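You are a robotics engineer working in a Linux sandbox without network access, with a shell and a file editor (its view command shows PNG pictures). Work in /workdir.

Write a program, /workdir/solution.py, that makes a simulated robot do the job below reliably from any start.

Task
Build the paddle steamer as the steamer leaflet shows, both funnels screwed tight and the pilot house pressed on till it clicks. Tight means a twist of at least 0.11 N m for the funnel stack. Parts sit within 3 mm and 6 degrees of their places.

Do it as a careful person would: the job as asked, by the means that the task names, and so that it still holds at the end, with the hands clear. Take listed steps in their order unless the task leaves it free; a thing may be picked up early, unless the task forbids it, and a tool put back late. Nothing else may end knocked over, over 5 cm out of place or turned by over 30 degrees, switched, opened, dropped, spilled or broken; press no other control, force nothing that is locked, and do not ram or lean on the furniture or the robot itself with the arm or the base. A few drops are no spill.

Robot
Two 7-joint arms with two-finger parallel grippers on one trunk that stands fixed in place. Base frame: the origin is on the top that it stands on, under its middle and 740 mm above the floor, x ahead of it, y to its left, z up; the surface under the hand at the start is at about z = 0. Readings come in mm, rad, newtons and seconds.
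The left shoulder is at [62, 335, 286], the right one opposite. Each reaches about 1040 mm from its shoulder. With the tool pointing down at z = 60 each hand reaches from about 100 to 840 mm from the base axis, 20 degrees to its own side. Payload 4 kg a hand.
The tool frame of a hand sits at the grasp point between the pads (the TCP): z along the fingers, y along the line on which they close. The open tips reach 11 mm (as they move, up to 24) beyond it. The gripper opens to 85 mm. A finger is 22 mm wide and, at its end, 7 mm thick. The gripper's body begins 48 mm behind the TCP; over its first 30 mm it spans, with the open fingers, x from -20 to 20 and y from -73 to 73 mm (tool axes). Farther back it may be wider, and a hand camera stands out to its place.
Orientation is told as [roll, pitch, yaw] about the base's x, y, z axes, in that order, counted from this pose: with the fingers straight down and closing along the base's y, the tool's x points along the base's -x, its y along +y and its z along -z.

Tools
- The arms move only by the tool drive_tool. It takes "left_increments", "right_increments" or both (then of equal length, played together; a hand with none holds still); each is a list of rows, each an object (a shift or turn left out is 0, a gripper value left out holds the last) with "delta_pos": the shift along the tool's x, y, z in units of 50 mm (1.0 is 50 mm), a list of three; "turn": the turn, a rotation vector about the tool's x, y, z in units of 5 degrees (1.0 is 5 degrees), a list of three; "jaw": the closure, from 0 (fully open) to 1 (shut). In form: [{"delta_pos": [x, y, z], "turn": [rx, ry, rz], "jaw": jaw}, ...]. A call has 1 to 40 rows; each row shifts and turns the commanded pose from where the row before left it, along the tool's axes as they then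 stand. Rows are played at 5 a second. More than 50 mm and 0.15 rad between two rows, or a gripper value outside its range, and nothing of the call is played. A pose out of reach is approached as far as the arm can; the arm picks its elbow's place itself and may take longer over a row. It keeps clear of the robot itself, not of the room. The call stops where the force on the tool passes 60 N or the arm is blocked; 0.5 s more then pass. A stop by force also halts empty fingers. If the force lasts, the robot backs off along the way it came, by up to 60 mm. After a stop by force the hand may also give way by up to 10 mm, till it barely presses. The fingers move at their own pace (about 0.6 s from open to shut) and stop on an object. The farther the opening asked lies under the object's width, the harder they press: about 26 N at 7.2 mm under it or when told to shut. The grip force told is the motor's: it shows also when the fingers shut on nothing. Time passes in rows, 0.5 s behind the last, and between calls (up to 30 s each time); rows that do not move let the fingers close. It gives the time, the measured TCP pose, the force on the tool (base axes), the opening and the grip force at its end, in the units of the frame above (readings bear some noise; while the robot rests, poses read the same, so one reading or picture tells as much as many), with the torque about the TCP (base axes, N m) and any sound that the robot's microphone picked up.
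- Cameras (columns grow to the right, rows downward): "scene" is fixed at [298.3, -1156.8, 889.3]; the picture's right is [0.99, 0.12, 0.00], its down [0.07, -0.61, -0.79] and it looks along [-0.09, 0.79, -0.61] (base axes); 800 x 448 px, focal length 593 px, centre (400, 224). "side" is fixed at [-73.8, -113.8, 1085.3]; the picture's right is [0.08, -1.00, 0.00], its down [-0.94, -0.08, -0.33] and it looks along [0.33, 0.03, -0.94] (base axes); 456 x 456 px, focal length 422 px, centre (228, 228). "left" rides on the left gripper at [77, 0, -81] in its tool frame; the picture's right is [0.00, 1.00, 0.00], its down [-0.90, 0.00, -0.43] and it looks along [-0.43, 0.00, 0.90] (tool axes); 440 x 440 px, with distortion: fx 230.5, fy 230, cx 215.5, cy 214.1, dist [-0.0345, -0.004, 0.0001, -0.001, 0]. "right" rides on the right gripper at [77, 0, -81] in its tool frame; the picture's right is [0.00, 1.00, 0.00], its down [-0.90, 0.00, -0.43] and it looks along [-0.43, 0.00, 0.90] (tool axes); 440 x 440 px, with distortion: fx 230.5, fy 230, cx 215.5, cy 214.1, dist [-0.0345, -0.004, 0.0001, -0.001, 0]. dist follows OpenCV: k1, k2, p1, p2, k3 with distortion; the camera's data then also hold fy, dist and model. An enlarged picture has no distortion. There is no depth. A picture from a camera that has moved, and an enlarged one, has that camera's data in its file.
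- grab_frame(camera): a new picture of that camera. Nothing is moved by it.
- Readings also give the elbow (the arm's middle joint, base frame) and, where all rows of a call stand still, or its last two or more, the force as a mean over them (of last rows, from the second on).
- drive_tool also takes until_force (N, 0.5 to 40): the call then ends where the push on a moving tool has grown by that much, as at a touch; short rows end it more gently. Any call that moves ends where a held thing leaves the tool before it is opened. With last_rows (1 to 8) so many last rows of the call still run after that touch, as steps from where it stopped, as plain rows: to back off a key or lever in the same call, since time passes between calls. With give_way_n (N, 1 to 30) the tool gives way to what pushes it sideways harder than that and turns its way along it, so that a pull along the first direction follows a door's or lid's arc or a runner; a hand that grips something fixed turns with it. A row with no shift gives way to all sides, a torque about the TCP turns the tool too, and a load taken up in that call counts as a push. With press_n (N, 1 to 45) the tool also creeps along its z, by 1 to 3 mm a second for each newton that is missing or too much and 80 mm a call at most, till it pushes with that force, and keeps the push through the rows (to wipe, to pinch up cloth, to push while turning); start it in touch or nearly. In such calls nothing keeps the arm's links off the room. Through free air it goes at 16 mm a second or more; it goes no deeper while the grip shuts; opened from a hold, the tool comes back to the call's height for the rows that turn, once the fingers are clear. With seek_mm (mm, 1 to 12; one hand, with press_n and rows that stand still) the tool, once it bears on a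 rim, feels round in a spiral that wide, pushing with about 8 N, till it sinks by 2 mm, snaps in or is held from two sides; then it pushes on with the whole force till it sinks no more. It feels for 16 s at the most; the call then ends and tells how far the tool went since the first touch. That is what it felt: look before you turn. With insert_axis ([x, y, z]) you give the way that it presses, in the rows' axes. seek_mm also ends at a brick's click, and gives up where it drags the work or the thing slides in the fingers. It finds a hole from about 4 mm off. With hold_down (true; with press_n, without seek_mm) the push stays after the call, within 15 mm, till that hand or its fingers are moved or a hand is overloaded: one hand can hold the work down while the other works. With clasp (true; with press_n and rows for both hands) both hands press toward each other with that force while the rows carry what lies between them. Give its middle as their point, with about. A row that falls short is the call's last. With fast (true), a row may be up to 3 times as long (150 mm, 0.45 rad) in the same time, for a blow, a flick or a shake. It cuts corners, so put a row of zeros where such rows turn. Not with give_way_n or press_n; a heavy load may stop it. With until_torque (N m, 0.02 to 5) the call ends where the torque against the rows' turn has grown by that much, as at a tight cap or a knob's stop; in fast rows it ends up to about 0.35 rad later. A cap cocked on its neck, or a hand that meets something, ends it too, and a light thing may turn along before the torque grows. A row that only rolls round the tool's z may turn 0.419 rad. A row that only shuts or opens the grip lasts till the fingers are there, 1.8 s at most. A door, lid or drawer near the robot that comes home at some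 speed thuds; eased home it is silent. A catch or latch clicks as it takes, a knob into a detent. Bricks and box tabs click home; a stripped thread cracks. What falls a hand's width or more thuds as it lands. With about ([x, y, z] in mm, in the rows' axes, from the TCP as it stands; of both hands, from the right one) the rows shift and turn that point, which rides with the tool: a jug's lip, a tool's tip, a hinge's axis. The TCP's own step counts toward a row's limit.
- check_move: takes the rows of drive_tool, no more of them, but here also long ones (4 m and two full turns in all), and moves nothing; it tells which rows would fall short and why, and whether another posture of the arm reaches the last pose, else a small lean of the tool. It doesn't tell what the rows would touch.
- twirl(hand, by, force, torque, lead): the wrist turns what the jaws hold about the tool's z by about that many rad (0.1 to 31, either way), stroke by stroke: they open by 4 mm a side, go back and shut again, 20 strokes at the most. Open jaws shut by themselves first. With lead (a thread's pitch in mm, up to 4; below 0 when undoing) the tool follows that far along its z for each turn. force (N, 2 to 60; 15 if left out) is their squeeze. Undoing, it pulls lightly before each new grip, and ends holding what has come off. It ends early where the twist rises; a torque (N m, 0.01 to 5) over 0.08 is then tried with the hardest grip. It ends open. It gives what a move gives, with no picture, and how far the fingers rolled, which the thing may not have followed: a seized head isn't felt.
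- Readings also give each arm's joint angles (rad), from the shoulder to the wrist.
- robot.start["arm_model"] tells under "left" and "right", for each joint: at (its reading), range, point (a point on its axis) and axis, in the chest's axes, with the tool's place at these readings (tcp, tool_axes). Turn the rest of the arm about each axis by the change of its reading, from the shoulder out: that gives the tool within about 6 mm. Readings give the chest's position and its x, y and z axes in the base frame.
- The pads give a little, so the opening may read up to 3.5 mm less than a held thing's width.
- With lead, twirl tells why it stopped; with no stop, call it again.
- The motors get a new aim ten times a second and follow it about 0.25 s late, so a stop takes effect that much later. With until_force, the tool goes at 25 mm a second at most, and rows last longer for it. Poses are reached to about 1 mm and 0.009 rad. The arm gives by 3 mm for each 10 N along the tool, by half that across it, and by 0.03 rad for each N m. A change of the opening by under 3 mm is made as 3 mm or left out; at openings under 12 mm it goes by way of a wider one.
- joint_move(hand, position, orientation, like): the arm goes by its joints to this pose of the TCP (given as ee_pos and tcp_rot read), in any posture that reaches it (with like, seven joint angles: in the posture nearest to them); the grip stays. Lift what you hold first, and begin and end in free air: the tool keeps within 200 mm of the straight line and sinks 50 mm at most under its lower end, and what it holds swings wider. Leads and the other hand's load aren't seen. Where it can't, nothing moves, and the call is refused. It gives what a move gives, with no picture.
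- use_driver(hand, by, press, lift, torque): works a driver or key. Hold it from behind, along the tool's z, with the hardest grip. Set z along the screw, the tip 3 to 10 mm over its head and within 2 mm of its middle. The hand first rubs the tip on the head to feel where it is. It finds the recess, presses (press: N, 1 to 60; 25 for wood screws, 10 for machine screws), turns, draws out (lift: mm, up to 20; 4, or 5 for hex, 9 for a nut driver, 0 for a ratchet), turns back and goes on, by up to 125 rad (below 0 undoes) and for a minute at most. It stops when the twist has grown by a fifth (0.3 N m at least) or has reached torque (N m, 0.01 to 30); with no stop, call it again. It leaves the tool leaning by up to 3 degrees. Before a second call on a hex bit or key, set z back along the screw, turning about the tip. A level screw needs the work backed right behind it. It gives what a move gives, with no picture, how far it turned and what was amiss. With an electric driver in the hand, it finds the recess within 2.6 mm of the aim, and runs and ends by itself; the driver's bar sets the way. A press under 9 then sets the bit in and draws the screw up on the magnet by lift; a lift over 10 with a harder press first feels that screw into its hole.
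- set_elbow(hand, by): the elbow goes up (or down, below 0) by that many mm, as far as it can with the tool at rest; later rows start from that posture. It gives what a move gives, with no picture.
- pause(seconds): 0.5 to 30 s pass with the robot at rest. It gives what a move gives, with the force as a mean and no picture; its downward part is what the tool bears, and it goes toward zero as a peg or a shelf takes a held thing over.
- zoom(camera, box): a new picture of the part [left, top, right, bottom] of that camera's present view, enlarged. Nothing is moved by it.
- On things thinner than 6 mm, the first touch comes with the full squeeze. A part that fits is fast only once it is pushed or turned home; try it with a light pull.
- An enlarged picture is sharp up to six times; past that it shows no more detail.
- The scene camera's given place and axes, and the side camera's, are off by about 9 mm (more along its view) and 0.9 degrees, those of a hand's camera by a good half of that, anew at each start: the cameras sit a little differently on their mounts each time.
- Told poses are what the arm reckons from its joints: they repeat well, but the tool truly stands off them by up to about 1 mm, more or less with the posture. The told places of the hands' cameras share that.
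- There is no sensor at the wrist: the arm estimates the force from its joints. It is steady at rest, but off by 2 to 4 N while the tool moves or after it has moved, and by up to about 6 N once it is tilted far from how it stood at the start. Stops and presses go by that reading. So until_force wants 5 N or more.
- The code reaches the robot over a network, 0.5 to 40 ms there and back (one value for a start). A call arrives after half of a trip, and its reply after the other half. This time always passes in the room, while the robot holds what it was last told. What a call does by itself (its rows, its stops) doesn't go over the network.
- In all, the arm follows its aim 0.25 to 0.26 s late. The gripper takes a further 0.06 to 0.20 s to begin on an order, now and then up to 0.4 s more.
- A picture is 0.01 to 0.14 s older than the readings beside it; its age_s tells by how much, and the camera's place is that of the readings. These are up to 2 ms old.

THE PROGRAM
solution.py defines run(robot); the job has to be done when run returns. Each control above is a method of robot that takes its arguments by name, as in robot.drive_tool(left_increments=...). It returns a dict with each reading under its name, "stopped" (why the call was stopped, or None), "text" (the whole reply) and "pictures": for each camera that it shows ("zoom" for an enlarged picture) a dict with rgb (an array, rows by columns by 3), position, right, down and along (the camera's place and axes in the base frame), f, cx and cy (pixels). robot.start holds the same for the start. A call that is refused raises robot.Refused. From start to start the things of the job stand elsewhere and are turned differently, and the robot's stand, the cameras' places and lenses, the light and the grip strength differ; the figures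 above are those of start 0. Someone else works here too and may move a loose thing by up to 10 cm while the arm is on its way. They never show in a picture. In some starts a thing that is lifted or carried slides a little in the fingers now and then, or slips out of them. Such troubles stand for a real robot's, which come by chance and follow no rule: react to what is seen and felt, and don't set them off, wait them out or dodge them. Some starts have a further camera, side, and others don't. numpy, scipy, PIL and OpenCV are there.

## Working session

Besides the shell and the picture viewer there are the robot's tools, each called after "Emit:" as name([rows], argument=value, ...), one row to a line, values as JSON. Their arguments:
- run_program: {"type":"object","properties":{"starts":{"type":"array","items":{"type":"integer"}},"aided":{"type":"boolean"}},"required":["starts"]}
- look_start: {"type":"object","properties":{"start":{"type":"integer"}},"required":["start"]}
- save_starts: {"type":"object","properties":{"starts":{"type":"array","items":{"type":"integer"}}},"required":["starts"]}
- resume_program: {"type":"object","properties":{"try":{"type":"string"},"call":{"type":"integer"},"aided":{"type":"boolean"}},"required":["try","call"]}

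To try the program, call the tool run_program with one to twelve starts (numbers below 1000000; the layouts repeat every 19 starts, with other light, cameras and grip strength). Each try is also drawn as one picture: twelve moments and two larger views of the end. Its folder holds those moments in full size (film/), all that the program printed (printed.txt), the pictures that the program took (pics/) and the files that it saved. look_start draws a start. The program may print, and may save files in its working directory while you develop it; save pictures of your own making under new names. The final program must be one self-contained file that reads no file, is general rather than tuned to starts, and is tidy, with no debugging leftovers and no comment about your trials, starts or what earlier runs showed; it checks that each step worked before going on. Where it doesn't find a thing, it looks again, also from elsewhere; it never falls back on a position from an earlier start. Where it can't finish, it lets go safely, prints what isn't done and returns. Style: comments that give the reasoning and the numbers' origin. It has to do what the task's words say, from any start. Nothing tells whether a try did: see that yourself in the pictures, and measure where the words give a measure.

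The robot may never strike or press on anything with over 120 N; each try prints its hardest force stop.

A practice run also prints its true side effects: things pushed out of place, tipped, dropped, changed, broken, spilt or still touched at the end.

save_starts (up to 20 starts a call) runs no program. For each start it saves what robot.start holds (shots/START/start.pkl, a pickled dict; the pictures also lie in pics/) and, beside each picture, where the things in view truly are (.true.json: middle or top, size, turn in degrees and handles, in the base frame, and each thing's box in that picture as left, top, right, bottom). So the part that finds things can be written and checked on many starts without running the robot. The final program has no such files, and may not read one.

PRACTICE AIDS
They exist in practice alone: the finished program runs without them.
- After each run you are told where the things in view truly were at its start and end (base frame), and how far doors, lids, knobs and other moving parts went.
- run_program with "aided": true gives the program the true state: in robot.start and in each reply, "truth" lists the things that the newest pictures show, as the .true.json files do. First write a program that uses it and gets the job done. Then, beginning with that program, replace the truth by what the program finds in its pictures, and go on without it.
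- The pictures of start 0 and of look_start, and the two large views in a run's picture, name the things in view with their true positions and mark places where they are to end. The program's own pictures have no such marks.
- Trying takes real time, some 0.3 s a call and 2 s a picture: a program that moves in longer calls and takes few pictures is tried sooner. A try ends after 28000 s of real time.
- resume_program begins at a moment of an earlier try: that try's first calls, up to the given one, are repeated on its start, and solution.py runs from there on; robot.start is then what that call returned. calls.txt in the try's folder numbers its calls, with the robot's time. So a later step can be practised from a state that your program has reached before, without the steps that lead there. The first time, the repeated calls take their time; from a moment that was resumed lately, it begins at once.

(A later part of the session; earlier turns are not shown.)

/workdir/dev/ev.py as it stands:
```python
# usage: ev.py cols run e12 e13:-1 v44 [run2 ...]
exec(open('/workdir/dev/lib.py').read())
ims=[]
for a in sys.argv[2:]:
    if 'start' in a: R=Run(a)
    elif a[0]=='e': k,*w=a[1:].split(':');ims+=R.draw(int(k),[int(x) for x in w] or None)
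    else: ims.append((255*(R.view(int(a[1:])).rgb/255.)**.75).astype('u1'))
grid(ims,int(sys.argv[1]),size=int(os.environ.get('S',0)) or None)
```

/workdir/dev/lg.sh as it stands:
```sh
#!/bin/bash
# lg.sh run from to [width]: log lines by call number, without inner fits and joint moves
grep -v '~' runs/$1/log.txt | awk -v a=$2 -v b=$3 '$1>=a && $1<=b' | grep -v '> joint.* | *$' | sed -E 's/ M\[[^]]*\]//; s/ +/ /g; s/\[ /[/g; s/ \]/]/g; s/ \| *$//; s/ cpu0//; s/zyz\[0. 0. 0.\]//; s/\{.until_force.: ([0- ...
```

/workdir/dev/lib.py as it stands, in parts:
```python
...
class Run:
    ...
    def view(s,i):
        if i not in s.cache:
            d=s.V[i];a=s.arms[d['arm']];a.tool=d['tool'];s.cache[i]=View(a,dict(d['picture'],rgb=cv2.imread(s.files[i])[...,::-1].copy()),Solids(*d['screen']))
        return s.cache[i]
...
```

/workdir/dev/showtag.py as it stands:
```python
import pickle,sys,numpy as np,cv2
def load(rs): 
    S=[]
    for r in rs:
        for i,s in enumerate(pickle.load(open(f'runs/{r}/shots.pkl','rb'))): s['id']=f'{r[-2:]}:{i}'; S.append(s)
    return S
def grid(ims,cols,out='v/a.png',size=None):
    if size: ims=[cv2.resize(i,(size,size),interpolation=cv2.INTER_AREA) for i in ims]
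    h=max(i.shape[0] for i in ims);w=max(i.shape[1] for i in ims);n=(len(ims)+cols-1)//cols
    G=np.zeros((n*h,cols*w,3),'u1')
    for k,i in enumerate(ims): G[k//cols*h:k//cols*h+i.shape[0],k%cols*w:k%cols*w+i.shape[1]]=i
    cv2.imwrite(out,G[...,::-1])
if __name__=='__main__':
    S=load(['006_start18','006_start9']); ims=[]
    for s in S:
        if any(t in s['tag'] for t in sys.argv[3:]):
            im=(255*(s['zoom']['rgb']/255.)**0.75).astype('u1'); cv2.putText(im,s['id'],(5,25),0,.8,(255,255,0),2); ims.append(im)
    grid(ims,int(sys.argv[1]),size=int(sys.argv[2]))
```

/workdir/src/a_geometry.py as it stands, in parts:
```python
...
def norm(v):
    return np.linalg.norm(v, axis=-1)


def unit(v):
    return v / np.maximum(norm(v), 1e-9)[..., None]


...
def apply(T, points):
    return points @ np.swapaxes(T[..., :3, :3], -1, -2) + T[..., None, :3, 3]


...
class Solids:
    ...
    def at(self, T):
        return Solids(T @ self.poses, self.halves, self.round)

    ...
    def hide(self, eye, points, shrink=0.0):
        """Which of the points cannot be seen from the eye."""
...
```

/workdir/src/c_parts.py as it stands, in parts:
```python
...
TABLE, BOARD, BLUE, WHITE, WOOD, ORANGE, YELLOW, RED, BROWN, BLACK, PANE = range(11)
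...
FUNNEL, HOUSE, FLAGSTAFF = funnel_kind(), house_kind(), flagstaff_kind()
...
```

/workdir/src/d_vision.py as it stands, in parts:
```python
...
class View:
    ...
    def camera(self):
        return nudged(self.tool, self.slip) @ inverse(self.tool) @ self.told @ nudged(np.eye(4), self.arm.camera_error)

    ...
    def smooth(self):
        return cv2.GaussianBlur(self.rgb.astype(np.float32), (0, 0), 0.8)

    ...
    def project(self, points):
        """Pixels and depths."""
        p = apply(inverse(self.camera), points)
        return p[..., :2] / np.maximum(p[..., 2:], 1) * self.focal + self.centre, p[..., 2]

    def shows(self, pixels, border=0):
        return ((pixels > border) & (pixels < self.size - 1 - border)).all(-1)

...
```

View /workdir/v/a.png

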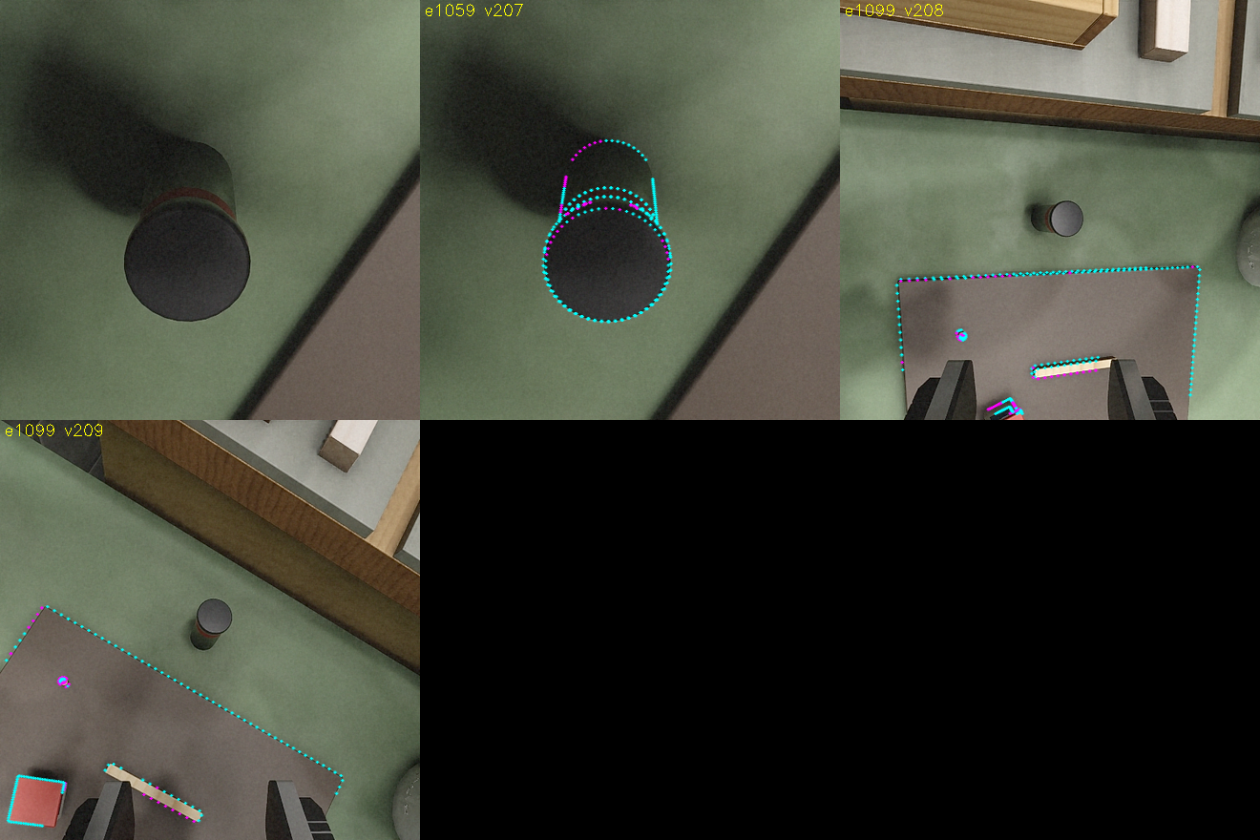

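```bash
cd /workdir && cat > /tmp/q.py <<'E'
import sys; sys.path.insert(0,'/workdir/dev')
from lib import *
import glob
for run in sorted(glob.glob('runs/018_start*')):
  R=Run(run[5:])
  done=set()
  for k,e in enumerate(R.E):
    if e.get('kind')=='FUNNEL' and e['out'][1]>0.88 and e['out'][0][2,2]>0.99 and e['views'][-1] not in done and len(done)<7:
        i=e['views'][-1]; done.add(i); v=R.view(i); T=e['out'][0]; sh=FUNNEL.shape
        m=sh.colours==RED; P=apply(T,sh.points[m]); N=sh.normals[m]@T[:3,:3].T; eye=v.camera[:3,3]
        f=(unit(eye-P)*N).sum(1); ok=(f>0.1)&(np.abs(sh.points[m][:,2]-39)<1.6)
        ok[ok]=~(v.screen+sh.core.at(T)).hide(eye,P[ok]+0.3*N[ok])
        px=v.project(P[ok])[0]; px=px[v.shows(px)]
        if len(px)<3: continue
        rgb=v.smooth[px[:,1].round().astype(int),px[:,0].round().astype(int)]*v.arm.balance
        h=cv2.cvtColor(rgb[None].astype('f4'),cv2.COLOR_RGB2HSV)[0]; h[:,0]=(h[:,0]+60)%360-60
        print(run[9:],i,'facing',f[ok].max().round(2),'hsv',np.percentile(h,[25,50,75],axis=0).T.round(2).tolist(),'mm/px',(norm(eye-T[:3,3])/v.focal).round(2))
E
python3 /tmp/q.py | cut -c1-200
```

```text
start11 197 facing 0.33 hsv [[3.46, 4.89, 9.53], [0.35, 0.55, 0.67], [22.42, 36.04, 51.99]] mm/px 0.2
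start11 198 facing 0.33 hsv [[3.05, 6.7, 9.28], [0.41, 0.57, 0.72], [14.16, 22.87, 33.06]] mm/px 0.2
start11 199 facing 0.31 hsv [[4.34, 5.07, 5.65], [0.72, 0.75, 0.78], [43.95, 46.9, 48.69]] mm/px 0.24
start11 200 facing 0.44 hsv [[2.95, 3.52, 4.75], [0.77, 0.79, 0.8], [53.34, 55.83, 61.42]] mm/px 0.19
start11 201 facing 0.52 hsv [[3.14, 3.96, 6.37], [0.78, 0.82, 0.84], [47.28, 50.64, 58.0]] mm/px 0.2
start11 202 facing 0.52 hsv [[3.31, 3.8, 5.44], [0.72, 0.8, 0.82], [54.9, 65.73, 69.43]] mm/px 0.21
start11 205 facing 0.51 hsv [[6.15, 12.64, 23.44], [0.57, 0.7, 0.76], [42.05, 49.05, 52.87]] mm/px 0.22
start2 203 facing 0.29 hsv [[4.82, 7.61, 19.26], [0.39, 0.58, 0.65], [23.4, 30.18, 35.08]] mm/px 0.2
start2 204 facing 0.29 hsv [[6.43, 11.5, 18.63], [0.27, 0.47, 0.6], [19.32, 25.57, 27.46]] mm/px 0.2
start2 205 facing 0.31 hsv [[8.44, 13.73, 15.97], [0.54, 0.62, 0.71], [28.57, 40.13, 59.04]] mm/px 0.24
start2 206 facing 0.47 hsv [[6.27, 8.62, 12.0], [0.64, 0.73, 0.76], [35.44, 56.28, 69.3]] mm/px 0.19
start2 207 facing 0.31 hsv [[15.37, 16.38, 21.13], [0.49, 0.53, 0.57], [22.23, 25.99, 31.58]] mm/px 0.24
start2 211 facing 0.4 hsv [[11.78, 17.87, 24.41], [0.54, 0.62, 0.65], [44.23, 47.95, 52.21]] mm/px 0.85
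start2 212 facing 0.31 hsv [[14.7, 16.78, 18.66], [0.52, 0.58, 0.61], [21.5, 23.88, 31.64]] mm/px 0.24
start4 196 facing 0.34 hsv [[8.64, 11.66, 12.46], [0.31, 0.59, 0.65], [21.1, 27.88, 38.01]] mm/px 0.21
start4 197 facing 0.35 hsv [[8.61, 11.75, 18.05], [0.18, 0.47, 0.54], [13.24, 21.08, 26.99]] mm/px 0.21
start5 205 facing 0.31 hsv [[4.42, 8.78, 17.89], [0.44, 0.52, 0.61], [18.32, 22.94, 31.74]] mm/px 0.19
start5 206 facing 0.32 hsv [[11.42, 27.97, 36.77], [0.33, 0.38, 0.44], [13.3, 16.44, 20.05]] mm/px 0.19
start9 218 facing 0.99 hsv [[5.38, 6.09, 6.74], [0.54, 0.57, 0.6], [20.21, 25.17, 33.47]] mm/px 0.21
start9 220 facing 0.33 hsv [[4.97, 6.12, 6.89], [0.75, 0.77, 0.79], [71.7, 76.24, 78.53]] mm/px 0.24
start9 221 facing 0.48 hsv [[4.48, 5.28, 7.33], [0.71, 0.79, 0.82], [68.8, 73.0, 74.71]] mm/px 0.18
start9 222 facing 0.58 hsv [[4.57, 5.41, 8.5], [0.7, 0.78, 0.82], [49.94, 58.85, 63.99]] mm/px 0.2
start9 226 facing 0.58 hsv [[5.22, 7.96, 17.75], [0.58, 0.7, 0.78], [50.23, 65.26, 78.94]] mm/px 0.21
start9 229 facing 0.58 hsv [[5.07, 7.98, 14.77], [0.6, 0.72, 0.8], [41.37, 56.55, 68.02]] mm/px 0.21
start9 232 facing 0.58 hsv [[5.1, 7.65, 13.7], [0.61, 0.73, 0.77], [43.92, 54.74, 66.83]] mm/px 0.21
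```

```bash
cd /workdir && for s in 4 5 11 9; do echo "== $s"; awk '/# tighten/{p=1} /# look_over/{if(p==1)p=2} p==1{print} p==2 && /fit HULL/{print; p=0}' runs/018_start$s/log.txt | grep "twirl\|= wrench\|press_n\|fit HULL" | sed -E 's/ +/ /g; s/\{.by.*\} //; s/\{.press_n.*\} //; s/err\[[^]]*\]//; s/tilt[0-9]+ //' | cut -c1-230; done
```

```text
== 4
 400 595.4 > twirl r 0 [264.3 74.8 163.1] gap38.0/0 F[ 1. 0.1 -0.4] M[-0.18 0.19 0.03] | fingers rolled: 14.312 / strokes: 5
 401 636.8 > twirl r 0 [263.2 74.9 161.1] gap38.0/0 F[ 0.8 0.2 -1.1] M[-0.27 0.09 0.04] STOP the twist at the wrist rose to the torque asked for | fingers rolled: 4.259 / strokes: 4 / stopped: 
 404 641.6 > drive r 12 [263.9 75.2 161. ] gap25.6/44 F[-0.6 -1.9 6.7] M[-0.13 -0.03 0.21]  | 
 406 645.2 = wrench 0.22 cpu0
 409 650.0 > drive r 12 [262.4 76.4 156.7] gap25.2/44 F[ 1.3 -1.2 8.9] M[-0.17 0.33 0.36]  | 
 411 653.4 = wrench 0.35 cpu0
 416 654.5 e971 fit HULL v217-220 span6 moved[ 5.78 -11.3 0.06 -0.07 -0.03 -15.69] share 0.82 merit 1.30 2:0.95 4:0.79 7:0.98
 488 856.9 > twirl l 0 [312.8 87.1 160.1] gap38.0/0 F[-0.2 0.1 -0.4] M[ 0.16 0.01 -0.02] | fingers rolled: 14.835 / strokes: 5
 489 895.7 > twirl l 0 [313.5 88. 157.4] gap38.0/0 F[ 0.9 0.8 -1.2] M[-0.12 0.12 -0.11] STOP the twist at the wrist rose to the torque asked for | fingers rolled: 3.526 / strokes: 4 / stopped: 
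 492 900.4 > drive l 12 [314. 87.4 157.6] gap25.2/44 F[-0.6 0.6 7.9] M[0.13 0.07 0.25]  | 
 494 904.2 = wrench 0.33 cpu0
 497 908.9 > drive l 12 [313.1 88.4 153.7] gap25.6/43 F[-0.9 -0.1 7.6] M[0.23 0.03 0.22]  | 
 499 912.5 = wrench 0.37 cpu0
 504 913.7 e1146 fit HULL v246-249 span6 moved[-0.37 -1.35 -0.19 -0.06 -0.16 -2.43] share 0.14 merit 0.00 2:0.15 4:0.28 7:0.68 9:0.00
== 5
 432 647.0 > twirl r 0 [324.1 53.2 163. ] gap38.5/0 F[-1.2 1.6 -0.1] M[-0.21 -0.15 0.05] | fingers rolled: 14.661 / strokes: 5
 433 687.4 > twirl r 0 [324.8 52.7 161.5] gap38.5/0 F[ 2.5 1. -0.3] M[-0.09 0.26 0.05] STOP the twist at the wrist rose to the torque asked for | fingers rolled: 3.979 / strokes: 4 / stopped: 
 436 692.2 > drive r 12 [325.5 52.8 160.9] gap25.5/24 F[ 0.8 -1.3 8.6] M[-0.17 0.1 0.22]  | 
 438 695.7 = wrench 0.14 cpu0
 441 700.3 > drive r 12 [324.5 52.6 156.7] gap25.5/24 F[ 0.3 -1.1 6.1] M[0.02 0.01 0.23]  | 
 443 703.8 = wrench 0.14 cpu0
 446 708.4 > drive r 12 [324.7 52.9 151.6] gap25.5/24 F[ 1.1 -0.1 6.6] M[-0.2 -0.08 0.05]  | 
 448 711.9 = wrench 0.05 cpu0
 451 716.7 > drive r 12 [323. 53.8 148.9] gap25.5/24 F[ 0.1 -0.8 8.1] M[-0.25 -0.03 0.23]  | 
 453 720.2 = wrench 0.15 cpu0
 454 731.5 > twirl r 0 [321.8 51.9 145.3] gap38.0/0 F[-0.6 1.6 -0.5] M[-0.11 -0.17 0.02] STOP the twist at the wrist rose to the torque asked for | fingers rolled: 0.0 / strokes: 2 / stopped: 
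 457 736.3 > drive r 12 [322.5 52.7 144.4] gap25.5/24 F[0.4 0.5 6.9] M[-0.12 0.08 0.22]  | 
 459 740.0 = wrench 0.19 cpu0
 464 741.1 e1181 fit HULL v226-229 span6 moved[-0.98 3.63 -0.13 -0.08 -0.07 -5.19] share 0.84 merit 1.29 2:0.75 4:0.80 5:0.40 7:0.98
 511 895.6 > twirl r 0 [272.8 36.5 159.2] gap38.5/0 F[0.3 1.9 0.1] M[-0.16 -0.08 0.1 ] | fingers rolled: 17.453 / strokes: 6
 512 918.7 > twirl r 0 [273.4 36.4 158.5] gap38.5/0 F[0.6 2. 0.5] M[-0.26 0.02 -0.05] STOP the twist at the wrist rose to the torque asked for | fingers rolled: 1.239 / strokes: 3 / stopped: 
 515 923.5 > drive r 12 [273.5 37. 157.8] gap25.5/24 F[-0.5 1.2 6.6] M[-0.22 -0.01 0.25]  | 
 517 927.2 = wrench 0.20 cpu0
 520 932.0 > drive r 12 [272.9 36.5 153.9] gap25.5/24 F[1.4 1.4 7.5] M[-0.12 0.24 0.2 ]  | 
 522 935.5 = wrench 0.19 cpu0
 527 936.6 e1286 fit HULL v249-252 span6 moved[-1.56 0.17 0.38 -0.17 0.1 -3.62] share 0.69 merit 1.14 2:0.88 5:0.92 7:0.98 9:0.49
== 11
 399 621.0 > twirl r 0 [196.3 -59.6 166. ] gap38.0/0 F[0.6 2.2 0.4] M[-0.3 0.04 0.19] | fingers rolled: 16.581 / strokes: 6
 400 647.6 > twirl r 0 [196.7 -59.3 164.5] gap38.4/0 F[-0.6 2.1 -1.1] M[-0.16 0. 0. ] STOP the twist at the wrist rose to the torque asked for | fingers rolled: 2.199 / strokes: 3 / stopped: 
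 403 652.5 > drive r 12 [197.3 -59.6 164. ] gap25.6/31 F[ 0.1 -0.2 8.9] M[-0.14 0.21 0.08]  | 
 405 655.9 = wrench 0.03 cpu0
 406 667.1 > twirl r 0 [196.2 -59.2 161.6] gap38.0/0 F[-0.1 1.4 1.4] M[-0.13 -0.03 0.09] STOP the twist at the wrist rose to the torque asked for | fingers rolled: 0.0 / strokes: 2 / stopped: 
 409 672.3 > drive r 12 [196.7 -58.7 161.2] gap25.6/31 F[0.8 1.3 8.8] M[-0.36 0.05 0.33]  | 
 411 675.7 = wrench 0.27 cpu0
 414 680.3 > drive r 12 [195.4 -59.6 158.5] gap25.2/30 F[-0.4 1.5 5.1] M[-0.2 0.07 0.3 ]  | 
 416 683.8 = wrench 0.27 cpu0
 421 685.0 e1036 fit HULL v212-215 span6 moved[ 1.5 -4.82 0.06 -0.04 -0. -1.88] share 0.17 merit 0.00 2:0.26 4:0.01 5:0.25 7:0.82
 497 883.0 > twirl r 0 [241.8 -90.9 162.6] gap38.0/0 F[3. 2.5 0.9] M[-0.24 0.46 0.06] | fingers rolled: 13.963 / strokes: 5
 498 924.0 > twirl r 0 [242.2 -90. 161. ] gap38.0/0 F[ 0.3 3.4 -0.3] M[-0.43 0.13 0.02] STOP the twist at the wrist rose to the torque asked for | fingers rolled: 4.992 / strokes: 4 / stopped: 
 501 928.7 > drive r 12 [242.7 -89.7 160.5] gap25.2/31 F[-1.4 0.7 7.6] M[-0.29 -0.01 0.3 ]  | 
 503 932.2 = wrench 0.18 cpu0
 506 936.8 > drive r 12 [242. -89.8 156.8] gap25.2/31 F[-1.3 1.4 7.2] M[-0.12 -0.33 0.38]  | 
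 508 940.3 = wrench 0.32 cpu0
 513 941.5 e1180 fit HULL v245-248 span6 moved[ 4.08 -0.25 0.25 0.07 0.04 -4.72] share 0.74 merit 1.19 2:0.92 5:0.86 7:0.97
== 9
 459 702.0 > twirl l 0 [371.2 177.8 157.8] gap38.0/0 F[-0.3 1.1 4. ] M[-0.04 -0.02 -0.05] | fingers rolled: 17.977 / strokes: 6
 460 725.4 > twirl l 0 [372.3 177. 158.1] gap38.0/0 F[2. 1.5 1.9] M[-0.17 0.46 0.07] STOP the twist at the wrist rose to the torque asked for | fingers rolled: 0.733 / strokes: 2 / stopped: 
 463 730.1 > drive l 12 [372.2 176.5 157.5] gap25.6/32 F[0.1 0. 9.1] M[-0.1 0.53 0.21]  | 
 465 733.5 = wrench 0.18 cpu0
 468 738.1 > drive l 12 [372.6 176.7 155.7] gap25.6/32 F[1.5 3. 6.9] M[-0.14 0.39 0.15]  | 
 470 741.7 = wrench 0.11 cpu0
 473 746.4 > drive l 12 [372.6 177.6 155.4] gap25.6/32 F[3.1 0.2 6.3] M[-0.06 0.63 0.1 ]  | 
 475 749.4 = wrench -0.02 cpu0
 476 760.3 > twirl l 0 [371.9 177.1 157.5] gap38.0/0 F[1.4 2.3 2.7] M[-0.28 0.13 0.25] STOP the twist at the wrist rose to the torque asked for | fingers rolled: 0.0 / strokes: 2 / stopped: 
 479 764.9 > drive l 12 [372.4 177. 157.3] gap25.6/32 F[1. 1.2 6.8] M[-0.09 0.24 0.33]  | 
 481 767.9 = wrench 0.19 cpu0
 486 769.0 e1022 fit HULL v233-236 span6 moved[ -2.59 13.8 0.69 -0.36 -0.22 -12.06] share 0.79 merit 1.24 2:0.81 5:0.89 7:0.97
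```

```bash
cd /workdir; bash dev/lg.sh 018_start5 575 724 170 | grep -v "offset\| fit .*span\|# \(plan\|pick_up\|reach\|feel\|let_go\|side_l\)\|= side\|drive . . \[" | head -90
```

```text
 575 1018.3 > drive r 4 u12 [399.9 -69. 35.] tilt5 gap30.0/24 F[0.2 0.8 -0.5] err[0.27 -1.87 -0.65]
 576 1020.8 > drive r 10 u8 [400.1 -68.6 31.6] tilt5 gap30.0/23 F[0.4 2.1 0.] err[0.47 -1.47 4.95] STOP stopped in row 10 (right hand): the force on the tool changed by a
 576 1020.8 = feel_down 2.95
 577 1021.9 = plan plan right cost 10.2 w30 tip[1.3 0. 18.8] tilt60 [320. -160. 9.] zyz[-60. 0. 0.] cpu1
 582 1034.2 > drive r 28 u12 [400.9 -65.7 66.1] tilt27 gap46.0/0 F[1.1 0.7 -0.3] err[0.07 1.25 0.48]
 584 1036.4 > drive r 7 u12 [400.8 -66.8 36.5] tilt26 gap46.0/0 F[2. 1.4 0.7] err[0.01 0.81 0.79]
 587 1038.0 e1399+2 grip HOUSE change [-0.4 -0.14 0.33 0.57 0.1 0.24] share 0.95 best 0.95
 589 1042.1 !! pick_up Trouble the pilot house slipped out of the fingers s1
 589 1042.1 # regain HOUSE@[400. -81. 192.]
 593 1046.2 e1416 find HOUSE [411.1 -99.6 13.9] [411. -84.7 12.9] zyz[-89.8 86. -180.] merit=1.34
 593 1046.2 = plan plan right cost 9.6 w30 tip[1.6 0. 21.6] tilt45 [420. -80. 0.] zyz[90. 0. 0.]
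 597 1059.2 > drive r 28 u12 [411.1 -120.8 65.6] tilt41 gap46.0/0 F[0.1 2.1 -0.8] err[0.23 0.59 0.51]
 599 1061.4 > drive r 8 u12 [411.1 -120.5 34.3] tilt41 gap46.0/0 F[1. 1.8 0.3] err[0.37 0.37 0.55]
 602 1063.0 e1425+9 grip HOUSE change [-2.4 -1.02 -6.1 -1.26 -2.05 0.44] share 0.68 best 0.84
 604 1066.8 # set_down right [420. -80. 0.] zyz[90. 0. 0.]
 607 1073.9 e1435+9 grip HOUSE change [1.41 0.99 1.38 -1.37 -2.93 -1.7] share 0.83 best 0.83
 608 1081.3 > drive r 32 u12 [418.3 -61.5 53.8] tilt50 gap30.0/24 F[2.3 0.4 -0.1] err[-0.26 0.37 -0.12]
 609 1081.3 e1445+9 grip HOUSE change [-0.27 0.47 0.05 -0.99 0.11 -0.67] share 0.89 best 0.89
 610 1083.1 > drive r 4 u12 [418. -62. 38.2] tilt50 gap30.0/24 F[0.5 2.4 -0.4] err[-0.24 0.08 0.01]
 611 1085.0 > drive r 10 u8 [418.1 -61.9 38.] tilt50 gap30.0/24 F[1.3 1.9 -0.2] err[-0.14 0.18 8.81] STOP stopped in row 7 (right hand): the force on the tool changed by 
 611 1085.0 = feel_down 6.81
 612 1086.0 = plan plan right cost 5.6 w30 tip[0. 0. 9.] tilt0 direct cpu1
 617 1099.3 > drive r 28 u12 [419.6 -85.7 62.8] tilt0 gap46.0/0 F[0.5 -0.1 0.9] err[-0.83 -1.21 0.01]
 619 1101.9 > drive r 8 u12 [420.2 -85.7 31.7] tilt0 gap46.0/0 F[0.3 1.8 -1.5] err[-0.15 -1.6 0.3]
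 622 1104.1 e1487+9 grip HOUSE change [0.38 -0.23 -0.22 -0.07 0.78 -0.25] share 0.85 best 0.88
 624 1107.8 # fit_on right [44. 0. 96.] 
 630 1115.7 e1499+9 grip HOUSE change [0.15 0.06 0.36 -0.22 -0.68 -0.43] share 0.91 best 0.92
 635 1120.4 > drive r 14 u12 [229.7 26.4 143.6] tilt1 gap29.5/24 F[0.6 2.8 -0.7] err[0.38 -0.41 0.2]
 636 1120.4 e1513+9 grip HOUSE change [0.45 0.17 0.06 -0.01 1.21 0.27] share 0.88 best 0.88
 641 1122.7 > drive r 1 u12 [229.9 26.7 141.4] tilt2 gap29.5/24 F[0.8 2. -0.8] err[0.3 -0.28 0.72]
 642 1126.2 > drive r 15 u8 [229.5 26.8 128.9] tilt2 gap29.5/24 F[0.6 1.6 3.7] err[-0.1 -0.18 2.22]
 642 1126.2 = feel_down 0.22
 643 1126.2 e1527+29 grip HOUSE change [-16.78 -1.55 -8.51 -1.23 -33.39 1.49] share 0.42 best 0.87
 643 1126.2 !! fit_on Trouble the pilot house stuck over its seat s2
 643 1126.2 # fit_on right [44. 0. 96.] 
 651 1136.3 e1559+9 grip HOUSE change [0.41 1.68 -0.58 1.03 0.35 -0.83] share 0.91 best 0.98
 656 1141.7 > drive r 14 u12 [230.8 27. 140.3] tilt32 gap29.5/24 F[1. 2.5 -0.3] err[0.69 -0.02 -0.18]
 657 1141.7 e1573+2 grip HOUSE change [0.12 0.11 -0.23 0.02 0.3 0.01] share 0.96 best 0.96
 662 1144.0 > drive r 1 u12 [230.6 27.1 136.9] tilt32 gap29.5/24 F[1.1 2.1 0.1] err[0.48 -0.07 -0.22]
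 663 1146.9 > drive r 15 u8 [231.3 27.7 130.7] tilt31 gap29.5/24 F[0.6 2.6 -0.2] err[1.18 0.53 7.58] STOP stopped in row 12 (right hand): the force on the tool changed by
 663 1146.9 = feel_down 5.58
 664 1146.9 e1580+2 grip HOUSE change [0.31 -0.19 0.11 -0.04 0.72 -0.01] share 0.98 best 0.98
 665 1148.2 # look_over right HOUSE@[229. 27. 117.]
 670 1149.5 # regain HOUSE@[229. 27. 118.]
 677 1163.7 e1594 find HOUSE [247.3 30.9 110.7] [247.3 30.7 95.7] zyz[88.1 0.8 15.1] merit=1.27
 677 1163.7 = plan plan left cost 4.7 w30 tip[0. -0. 9.] tilt0 direct cpu1
 680 1172.7 > drive l 8 u12 [247.8 31. 159.] tilt2 gap46.5/0 F[-0.7 -0.5 -1.1] err[-0.12 0.19 -0.29]
 682 1175.0 > drive l 8 u12 [247.2 31.1 127.4] tilt2 gap46.5/0 F[-1.6 -0.2 -2.] err[-0.61 0.15 -0.1]
 685 1176.5 e1600+9 grip HOUSE change [-0.3 -0.58 0.32 -0.26 0.05 -0.04] share 0.90 best 0.90
 687 1179.5 # fit_on left [44. 0. 96.] 
 693 1184.4 e1612+9 grip HOUSE change [-0.51 -0.08 -0.43 -0.02 -1.44 0.13] share 0.89 best 0.94
 697 1189.0 > drive l 14 u12 [228. 27.1 143.5] tilt1 gap29.5/24 F[-0.2 2.9 -3.6] err[0.03 -0.2 -0.5]
 698 1189.0 e1626+9 grip HOUSE change [-0.13 -0.24 0.07 0.16 -0.15 -0.29] share 0.90 best 0.93
 703 1191.3 > drive l 1 u12 [227.9 27. 140.9] tilt1 gap29.5/24 F[0.2 2.7 -3.3] err[0.04 -0.13 -0.08]
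 704 1194.1 > drive l 15 u8 [228.5 27. 135.4] tilt1 gap29.5/24 F[-0.6 2.1 -1.5] err[0.64 -0.13 8.42] STOP stopped in row 11 (left hand): the force on the tool changed by 
 704 1194.1 = feel_down 6.42
 705 1194.1 e1640+9 grip HOUSE change [0.07 0.18 0.08 -0.11 -0.13 -0.01] share 0.91 best 0.91
 706 1195.3 # look_over left HOUSE@[229. 26. 118.]
 711 1196.6 # press HOUSE@[230. 27. 111.]
 716 1201.3 > drive l 9 u12 [229.8 26.6 157.8] tilt0 gap0.0/18 F[-0.4 -1.1 -0.6] err[-0.14 -0.18 -0.29]
 717 1204.4 > drive l 11 u8 [230.1 27.1 151.] tilt0 gap0.0/14 F[-0.6 -0.6 0.2] err[0.16 0.32 2.91] STOP stopped in row 11 (left hand): the force on the tool changed by as
 717 1204.4 = feel_down 0.91
 718 1206.1 > drive l 6 {'press_n': 15, 'insert_axis': array([-0., -0., 1.])} [229.8 26.7 149.9] tilt0 gap0.0/15 F[-2.4 3.3 15.7] err[-0.3 -0.4 -1.1] | heard: snap
 719 1207.3 = press left
 719 1207.3 # look_over left HOUSE@[230. 27. 111.]
 724 1208.0 # review
 724 1208.0 !! review IndexError list index out of range s3
 724 1208.0 Traceback (most recent call last):
 724 1208.0 keys ['stopped in row 12 (left hand)', 'stopped in row 37 (left hand)', 'stopped in row 10 (right hand)', 'fingers rolled', 'stopped in row 13 (right hand)', 
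```

```bash
cd /workdir && bash dev/lg.sh 018_start5 630 670 170 | grep "fit \(ROOF\|HULL\|HOUSE\)" | cut -c1-140; S=315 python3 dev/ev.py 4 018_start5 e1513 e1527 e1559 e1573 e1580 e1626 e1640 e1499
```

```text
 632 1115.7 e1509 fit HULL v292-296 span4 moved[0.21 0.06 0.39 -0.19 0.05 -0.04] share 0.84 merit 1.30 2:0.93 7:0.99 9:0.67
 634 1115.7 e1512 fit ROOF v292-298 span3 moved[-0.01 -0.04 -0.58 0.04 -0.04 -0.25] share 0.98 merit 1.48 7:1.00
 638 1120.4 e1523 fit HULL v292-301 span4 moved[0.15 -0.33 0.67 -0.21 0.01 -0.09] share 0.86 merit 1.32 2:0.93 7:1.00 9:0.67
 640 1120.4 e1526 fit ROOF v292-303 span3 moved[0.03 0.01 -0.36 0.08 0.04 -0.25] share 0.99 merit 1.49 7:1.00
 649 1134.6 e1557 fit HULL v305-306 span6 moved[0.51 -0.51 0.39 -0.12 -0.07 -0.02] share 0.84 merit 1.24 2:0.68 4:0.79 5:0.67 7:0.97 9:0.62
 653 1136.3 e1569 fit HULL v305-309 span4 moved[0.07 0.24 0. -0.07 -0.03 -0.09] share 0.84 merit 1.22 2:0.66 4:0.79 5:0.79 7:0.84 9:0.67
 655 1136.3 e1572 fit ROOF v305-311 span3 moved[-0.56 -0.8 1.22 -0.51 -0.11 -0.06] share 0.91 merit 1.32 7:0.82
 659 1141.7 e1576 fit HULL v305-314 span4 moved[-0.17 -0.57 -0.02 -0.12 -0.05 0.15] share 0.85 merit 1.24 2:0.66 4:0.82 7:0.84 9:0.67
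 661 1141.7 e1579 fit ROOF v305-316 span3 moved[-0.63 -0.62 0.94 -0.13 0.02 -0.08] share 0.96 merit 1.38 7:0.84
 670 1149.5 e1583 fit HULL v318-321 span6 moved[0.02 -0.89 0.34 -0.29 -0.15 0.1] share 0.75 merit 1.21 2:0.89 4:0.86 7:1.00 8:0.67 9:0.75
 670 1149.5 e1585 fit HOUSE v318-321 span3 moved[-3.36 -0.63 -2.46 0.52 -2.12 -1.05] share 0.10 merit 0.00 3:0.00 7:0.92
 670 1149.5 e1586 fit HOUSE v318-321 span2 moved[-4.19 -0.78 -4.91 0.49 -1.54 -0.66] share 0.11 merit 0.00 3:0.00 7:0.93
```

View /workdir/v/a.png

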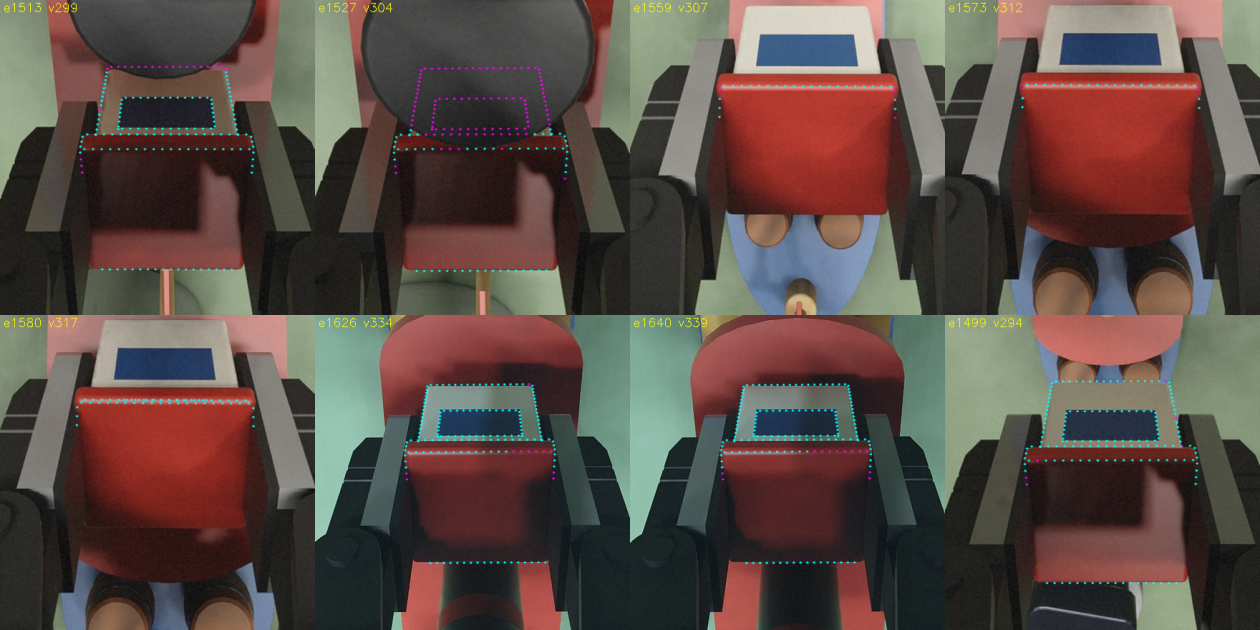

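```bash
cd /workdir && for s in 0 2 4 5 9 11; do echo -n "$s: "; grep -E "# build_in|= feel_down|# fit_on|# set_down|# press|heard|= offset" runs/018_start$s/log.txt | awk '/# build_in/{printf "\n   %s", $5} /# fit_on/{printf " fit"} /# set_down/{printf " set"} /# press/{printf " press"} /= feel_down/{printf " %s", $5} /heard/{sub(/.*heard/,""); printf " [%s]", substr($0,1,30)} /= offset/{if ($5<15) printf " (%s %s %s)", $5,$6,$7}' | tr '\n' ';' | sed 's/  */ /g'; echo; done
```

```text
0: ; BARREL fit 0.24 (0.29 1.23 2.41); BARREL fit -0.53 (0.38 -0.59 0.29); WHEEL set 3.55 fit 0.15 (0.74 0.55 0.30); SALOON fit -1.10 (0.68 -0.63 0.73); DECK fit 0.09 (0.76 0.33 0.14); BERTH fit 34.78 33.78 fit fit set set [: thud / ] [', 'stopped in row 3 (right ha]
2: ; BARREL fit -0.49 (0.70 1.08 2.97); BARREL fit -0.69 (0.54 0.59 1.68); WHEEL fit 0.22 (0.25 0.50 0.25); SALOON fit -0.15 (0.06 -0.60 0.21); DECK fit 0.58 (0.63 0.56 0.18); BERTH fit 0.43 (0.43 -0.60 0.40); ROOF fit 0.69 (0.55 0.47 0.22); FUNNEL set 4.25
4: ; BARREL fit 2.03 -1.57 (0.07 -1.08 1.46); BARREL fit 0.20 (0.33 1.22 2.05); WHEEL fit 0.21 (0.43 1.01 0.12); SALOON fit -0.43 (1.17 -0.72 0.47); DECK fit 0.73 (0.37 0.62 0.36); BERTH fit 0.24 (0.30 -0.39 0.35); ROOF fit 0.26 (0.56 0.26 0.19); FUNNEL set 4.23 set 2.28 fit 9.76 (0.33 0.41 0.20); FUNNEL set 3.02 set 4.05 fit 9.57 (0.41 0.20 0.20); FLAGSTAFF fit -0.80 (0.26 -0.44 3.32); HOUSE fit 0.67 (0.28 0.45 1.67) (0.28 0.45 1.67) press -0.14 [: snap] (0.01 -1.30 2.17) [', 'stopped in row 12 (right h]
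5: ; BARREL set 2.34 fit -0.02 (0.72 -0.08 0.82); BARREL fit -0.57 (0.89 0.75 2.28); WHEEL fit 0.09 (0.82 -0.07 0.30); SALOON fit -0.96 (0.06 -0.66 0.67); DECK fit 0.87 (0.20 0.46 0.15); BERTH fit 0.00 (0.90 -0.92 0.70); ROOF fit 0.72 (0.27 0.46 0.22); FUNNEL set 3.54 set 4.45 fit 9.27 (0.43 0.35 0.16); FUNNEL set 3.82 fit 9.13 (0.16 0.40 0.12); FLAGSTAFF fit -1.15 (0.21 -1.59 0.48); HOUSE set 2.95 [: thud / ] set 6.81 fit 0.22 fit 5.58 fit 6.42 (0.51 0.45 1.49) (0.51 0.45 1.49) press 0.91 [: snap] (0.41 -1.72 2.31) [', 'stopped in row 7 (right ha]
9: ; BARREL fit -0.43 (0.56 0.25 0.33); BARREL fit -0.68 (0.67 0.52 0.76); WHEEL fit -0.39 (0.63 0.91 0.09); SALOON fit -0.25 (0.76 -0.51 0.31); DECK fit 0.38 (0.09 0.29 0.23); BERTH fit -0.36 (0.28 -0.39 0.40); ROOF fit 0.48 (0.44 0.16 0.13); FUNNEL set 2.97 set 2.75 fit 8.93
11: ; BARREL fit -0.55 (0.96 0.87 2.52); BARREL fit -0.30 (0.70 0.50 3.04); WHEEL set 2.50 fit -0.08 (0.46 0.27 0.09); SALOON fit -0.86 (0.90 -0.61 0.31); DECK fit 0.41 (0.53 0.32 0.26); BERTH fit -0.32 (0.31 -0.59 0.27); ROOF fit 1.10 (0.32 0.15 0.17); FUNNEL set 3.14 set 3.22 fit 9.13 (0.69 -0.14 0.15); FUNNEL set 3.29 set 1.91 fit 9.57 (0.48 0.47 0.13); FLAGSTAFF fit 0.31 (0.41 0.19 1.79); HOUSE fit 5.12 (0.88 0.52 5.34) (0.88 0.52 5.34) fit 6.08 (0.31 0.09 2.65) (0.31 0.09 2.65) press 1.38 [: snap] (0.62 -1.42 3.32) [', 'stopped', 'stopped in row ]
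```

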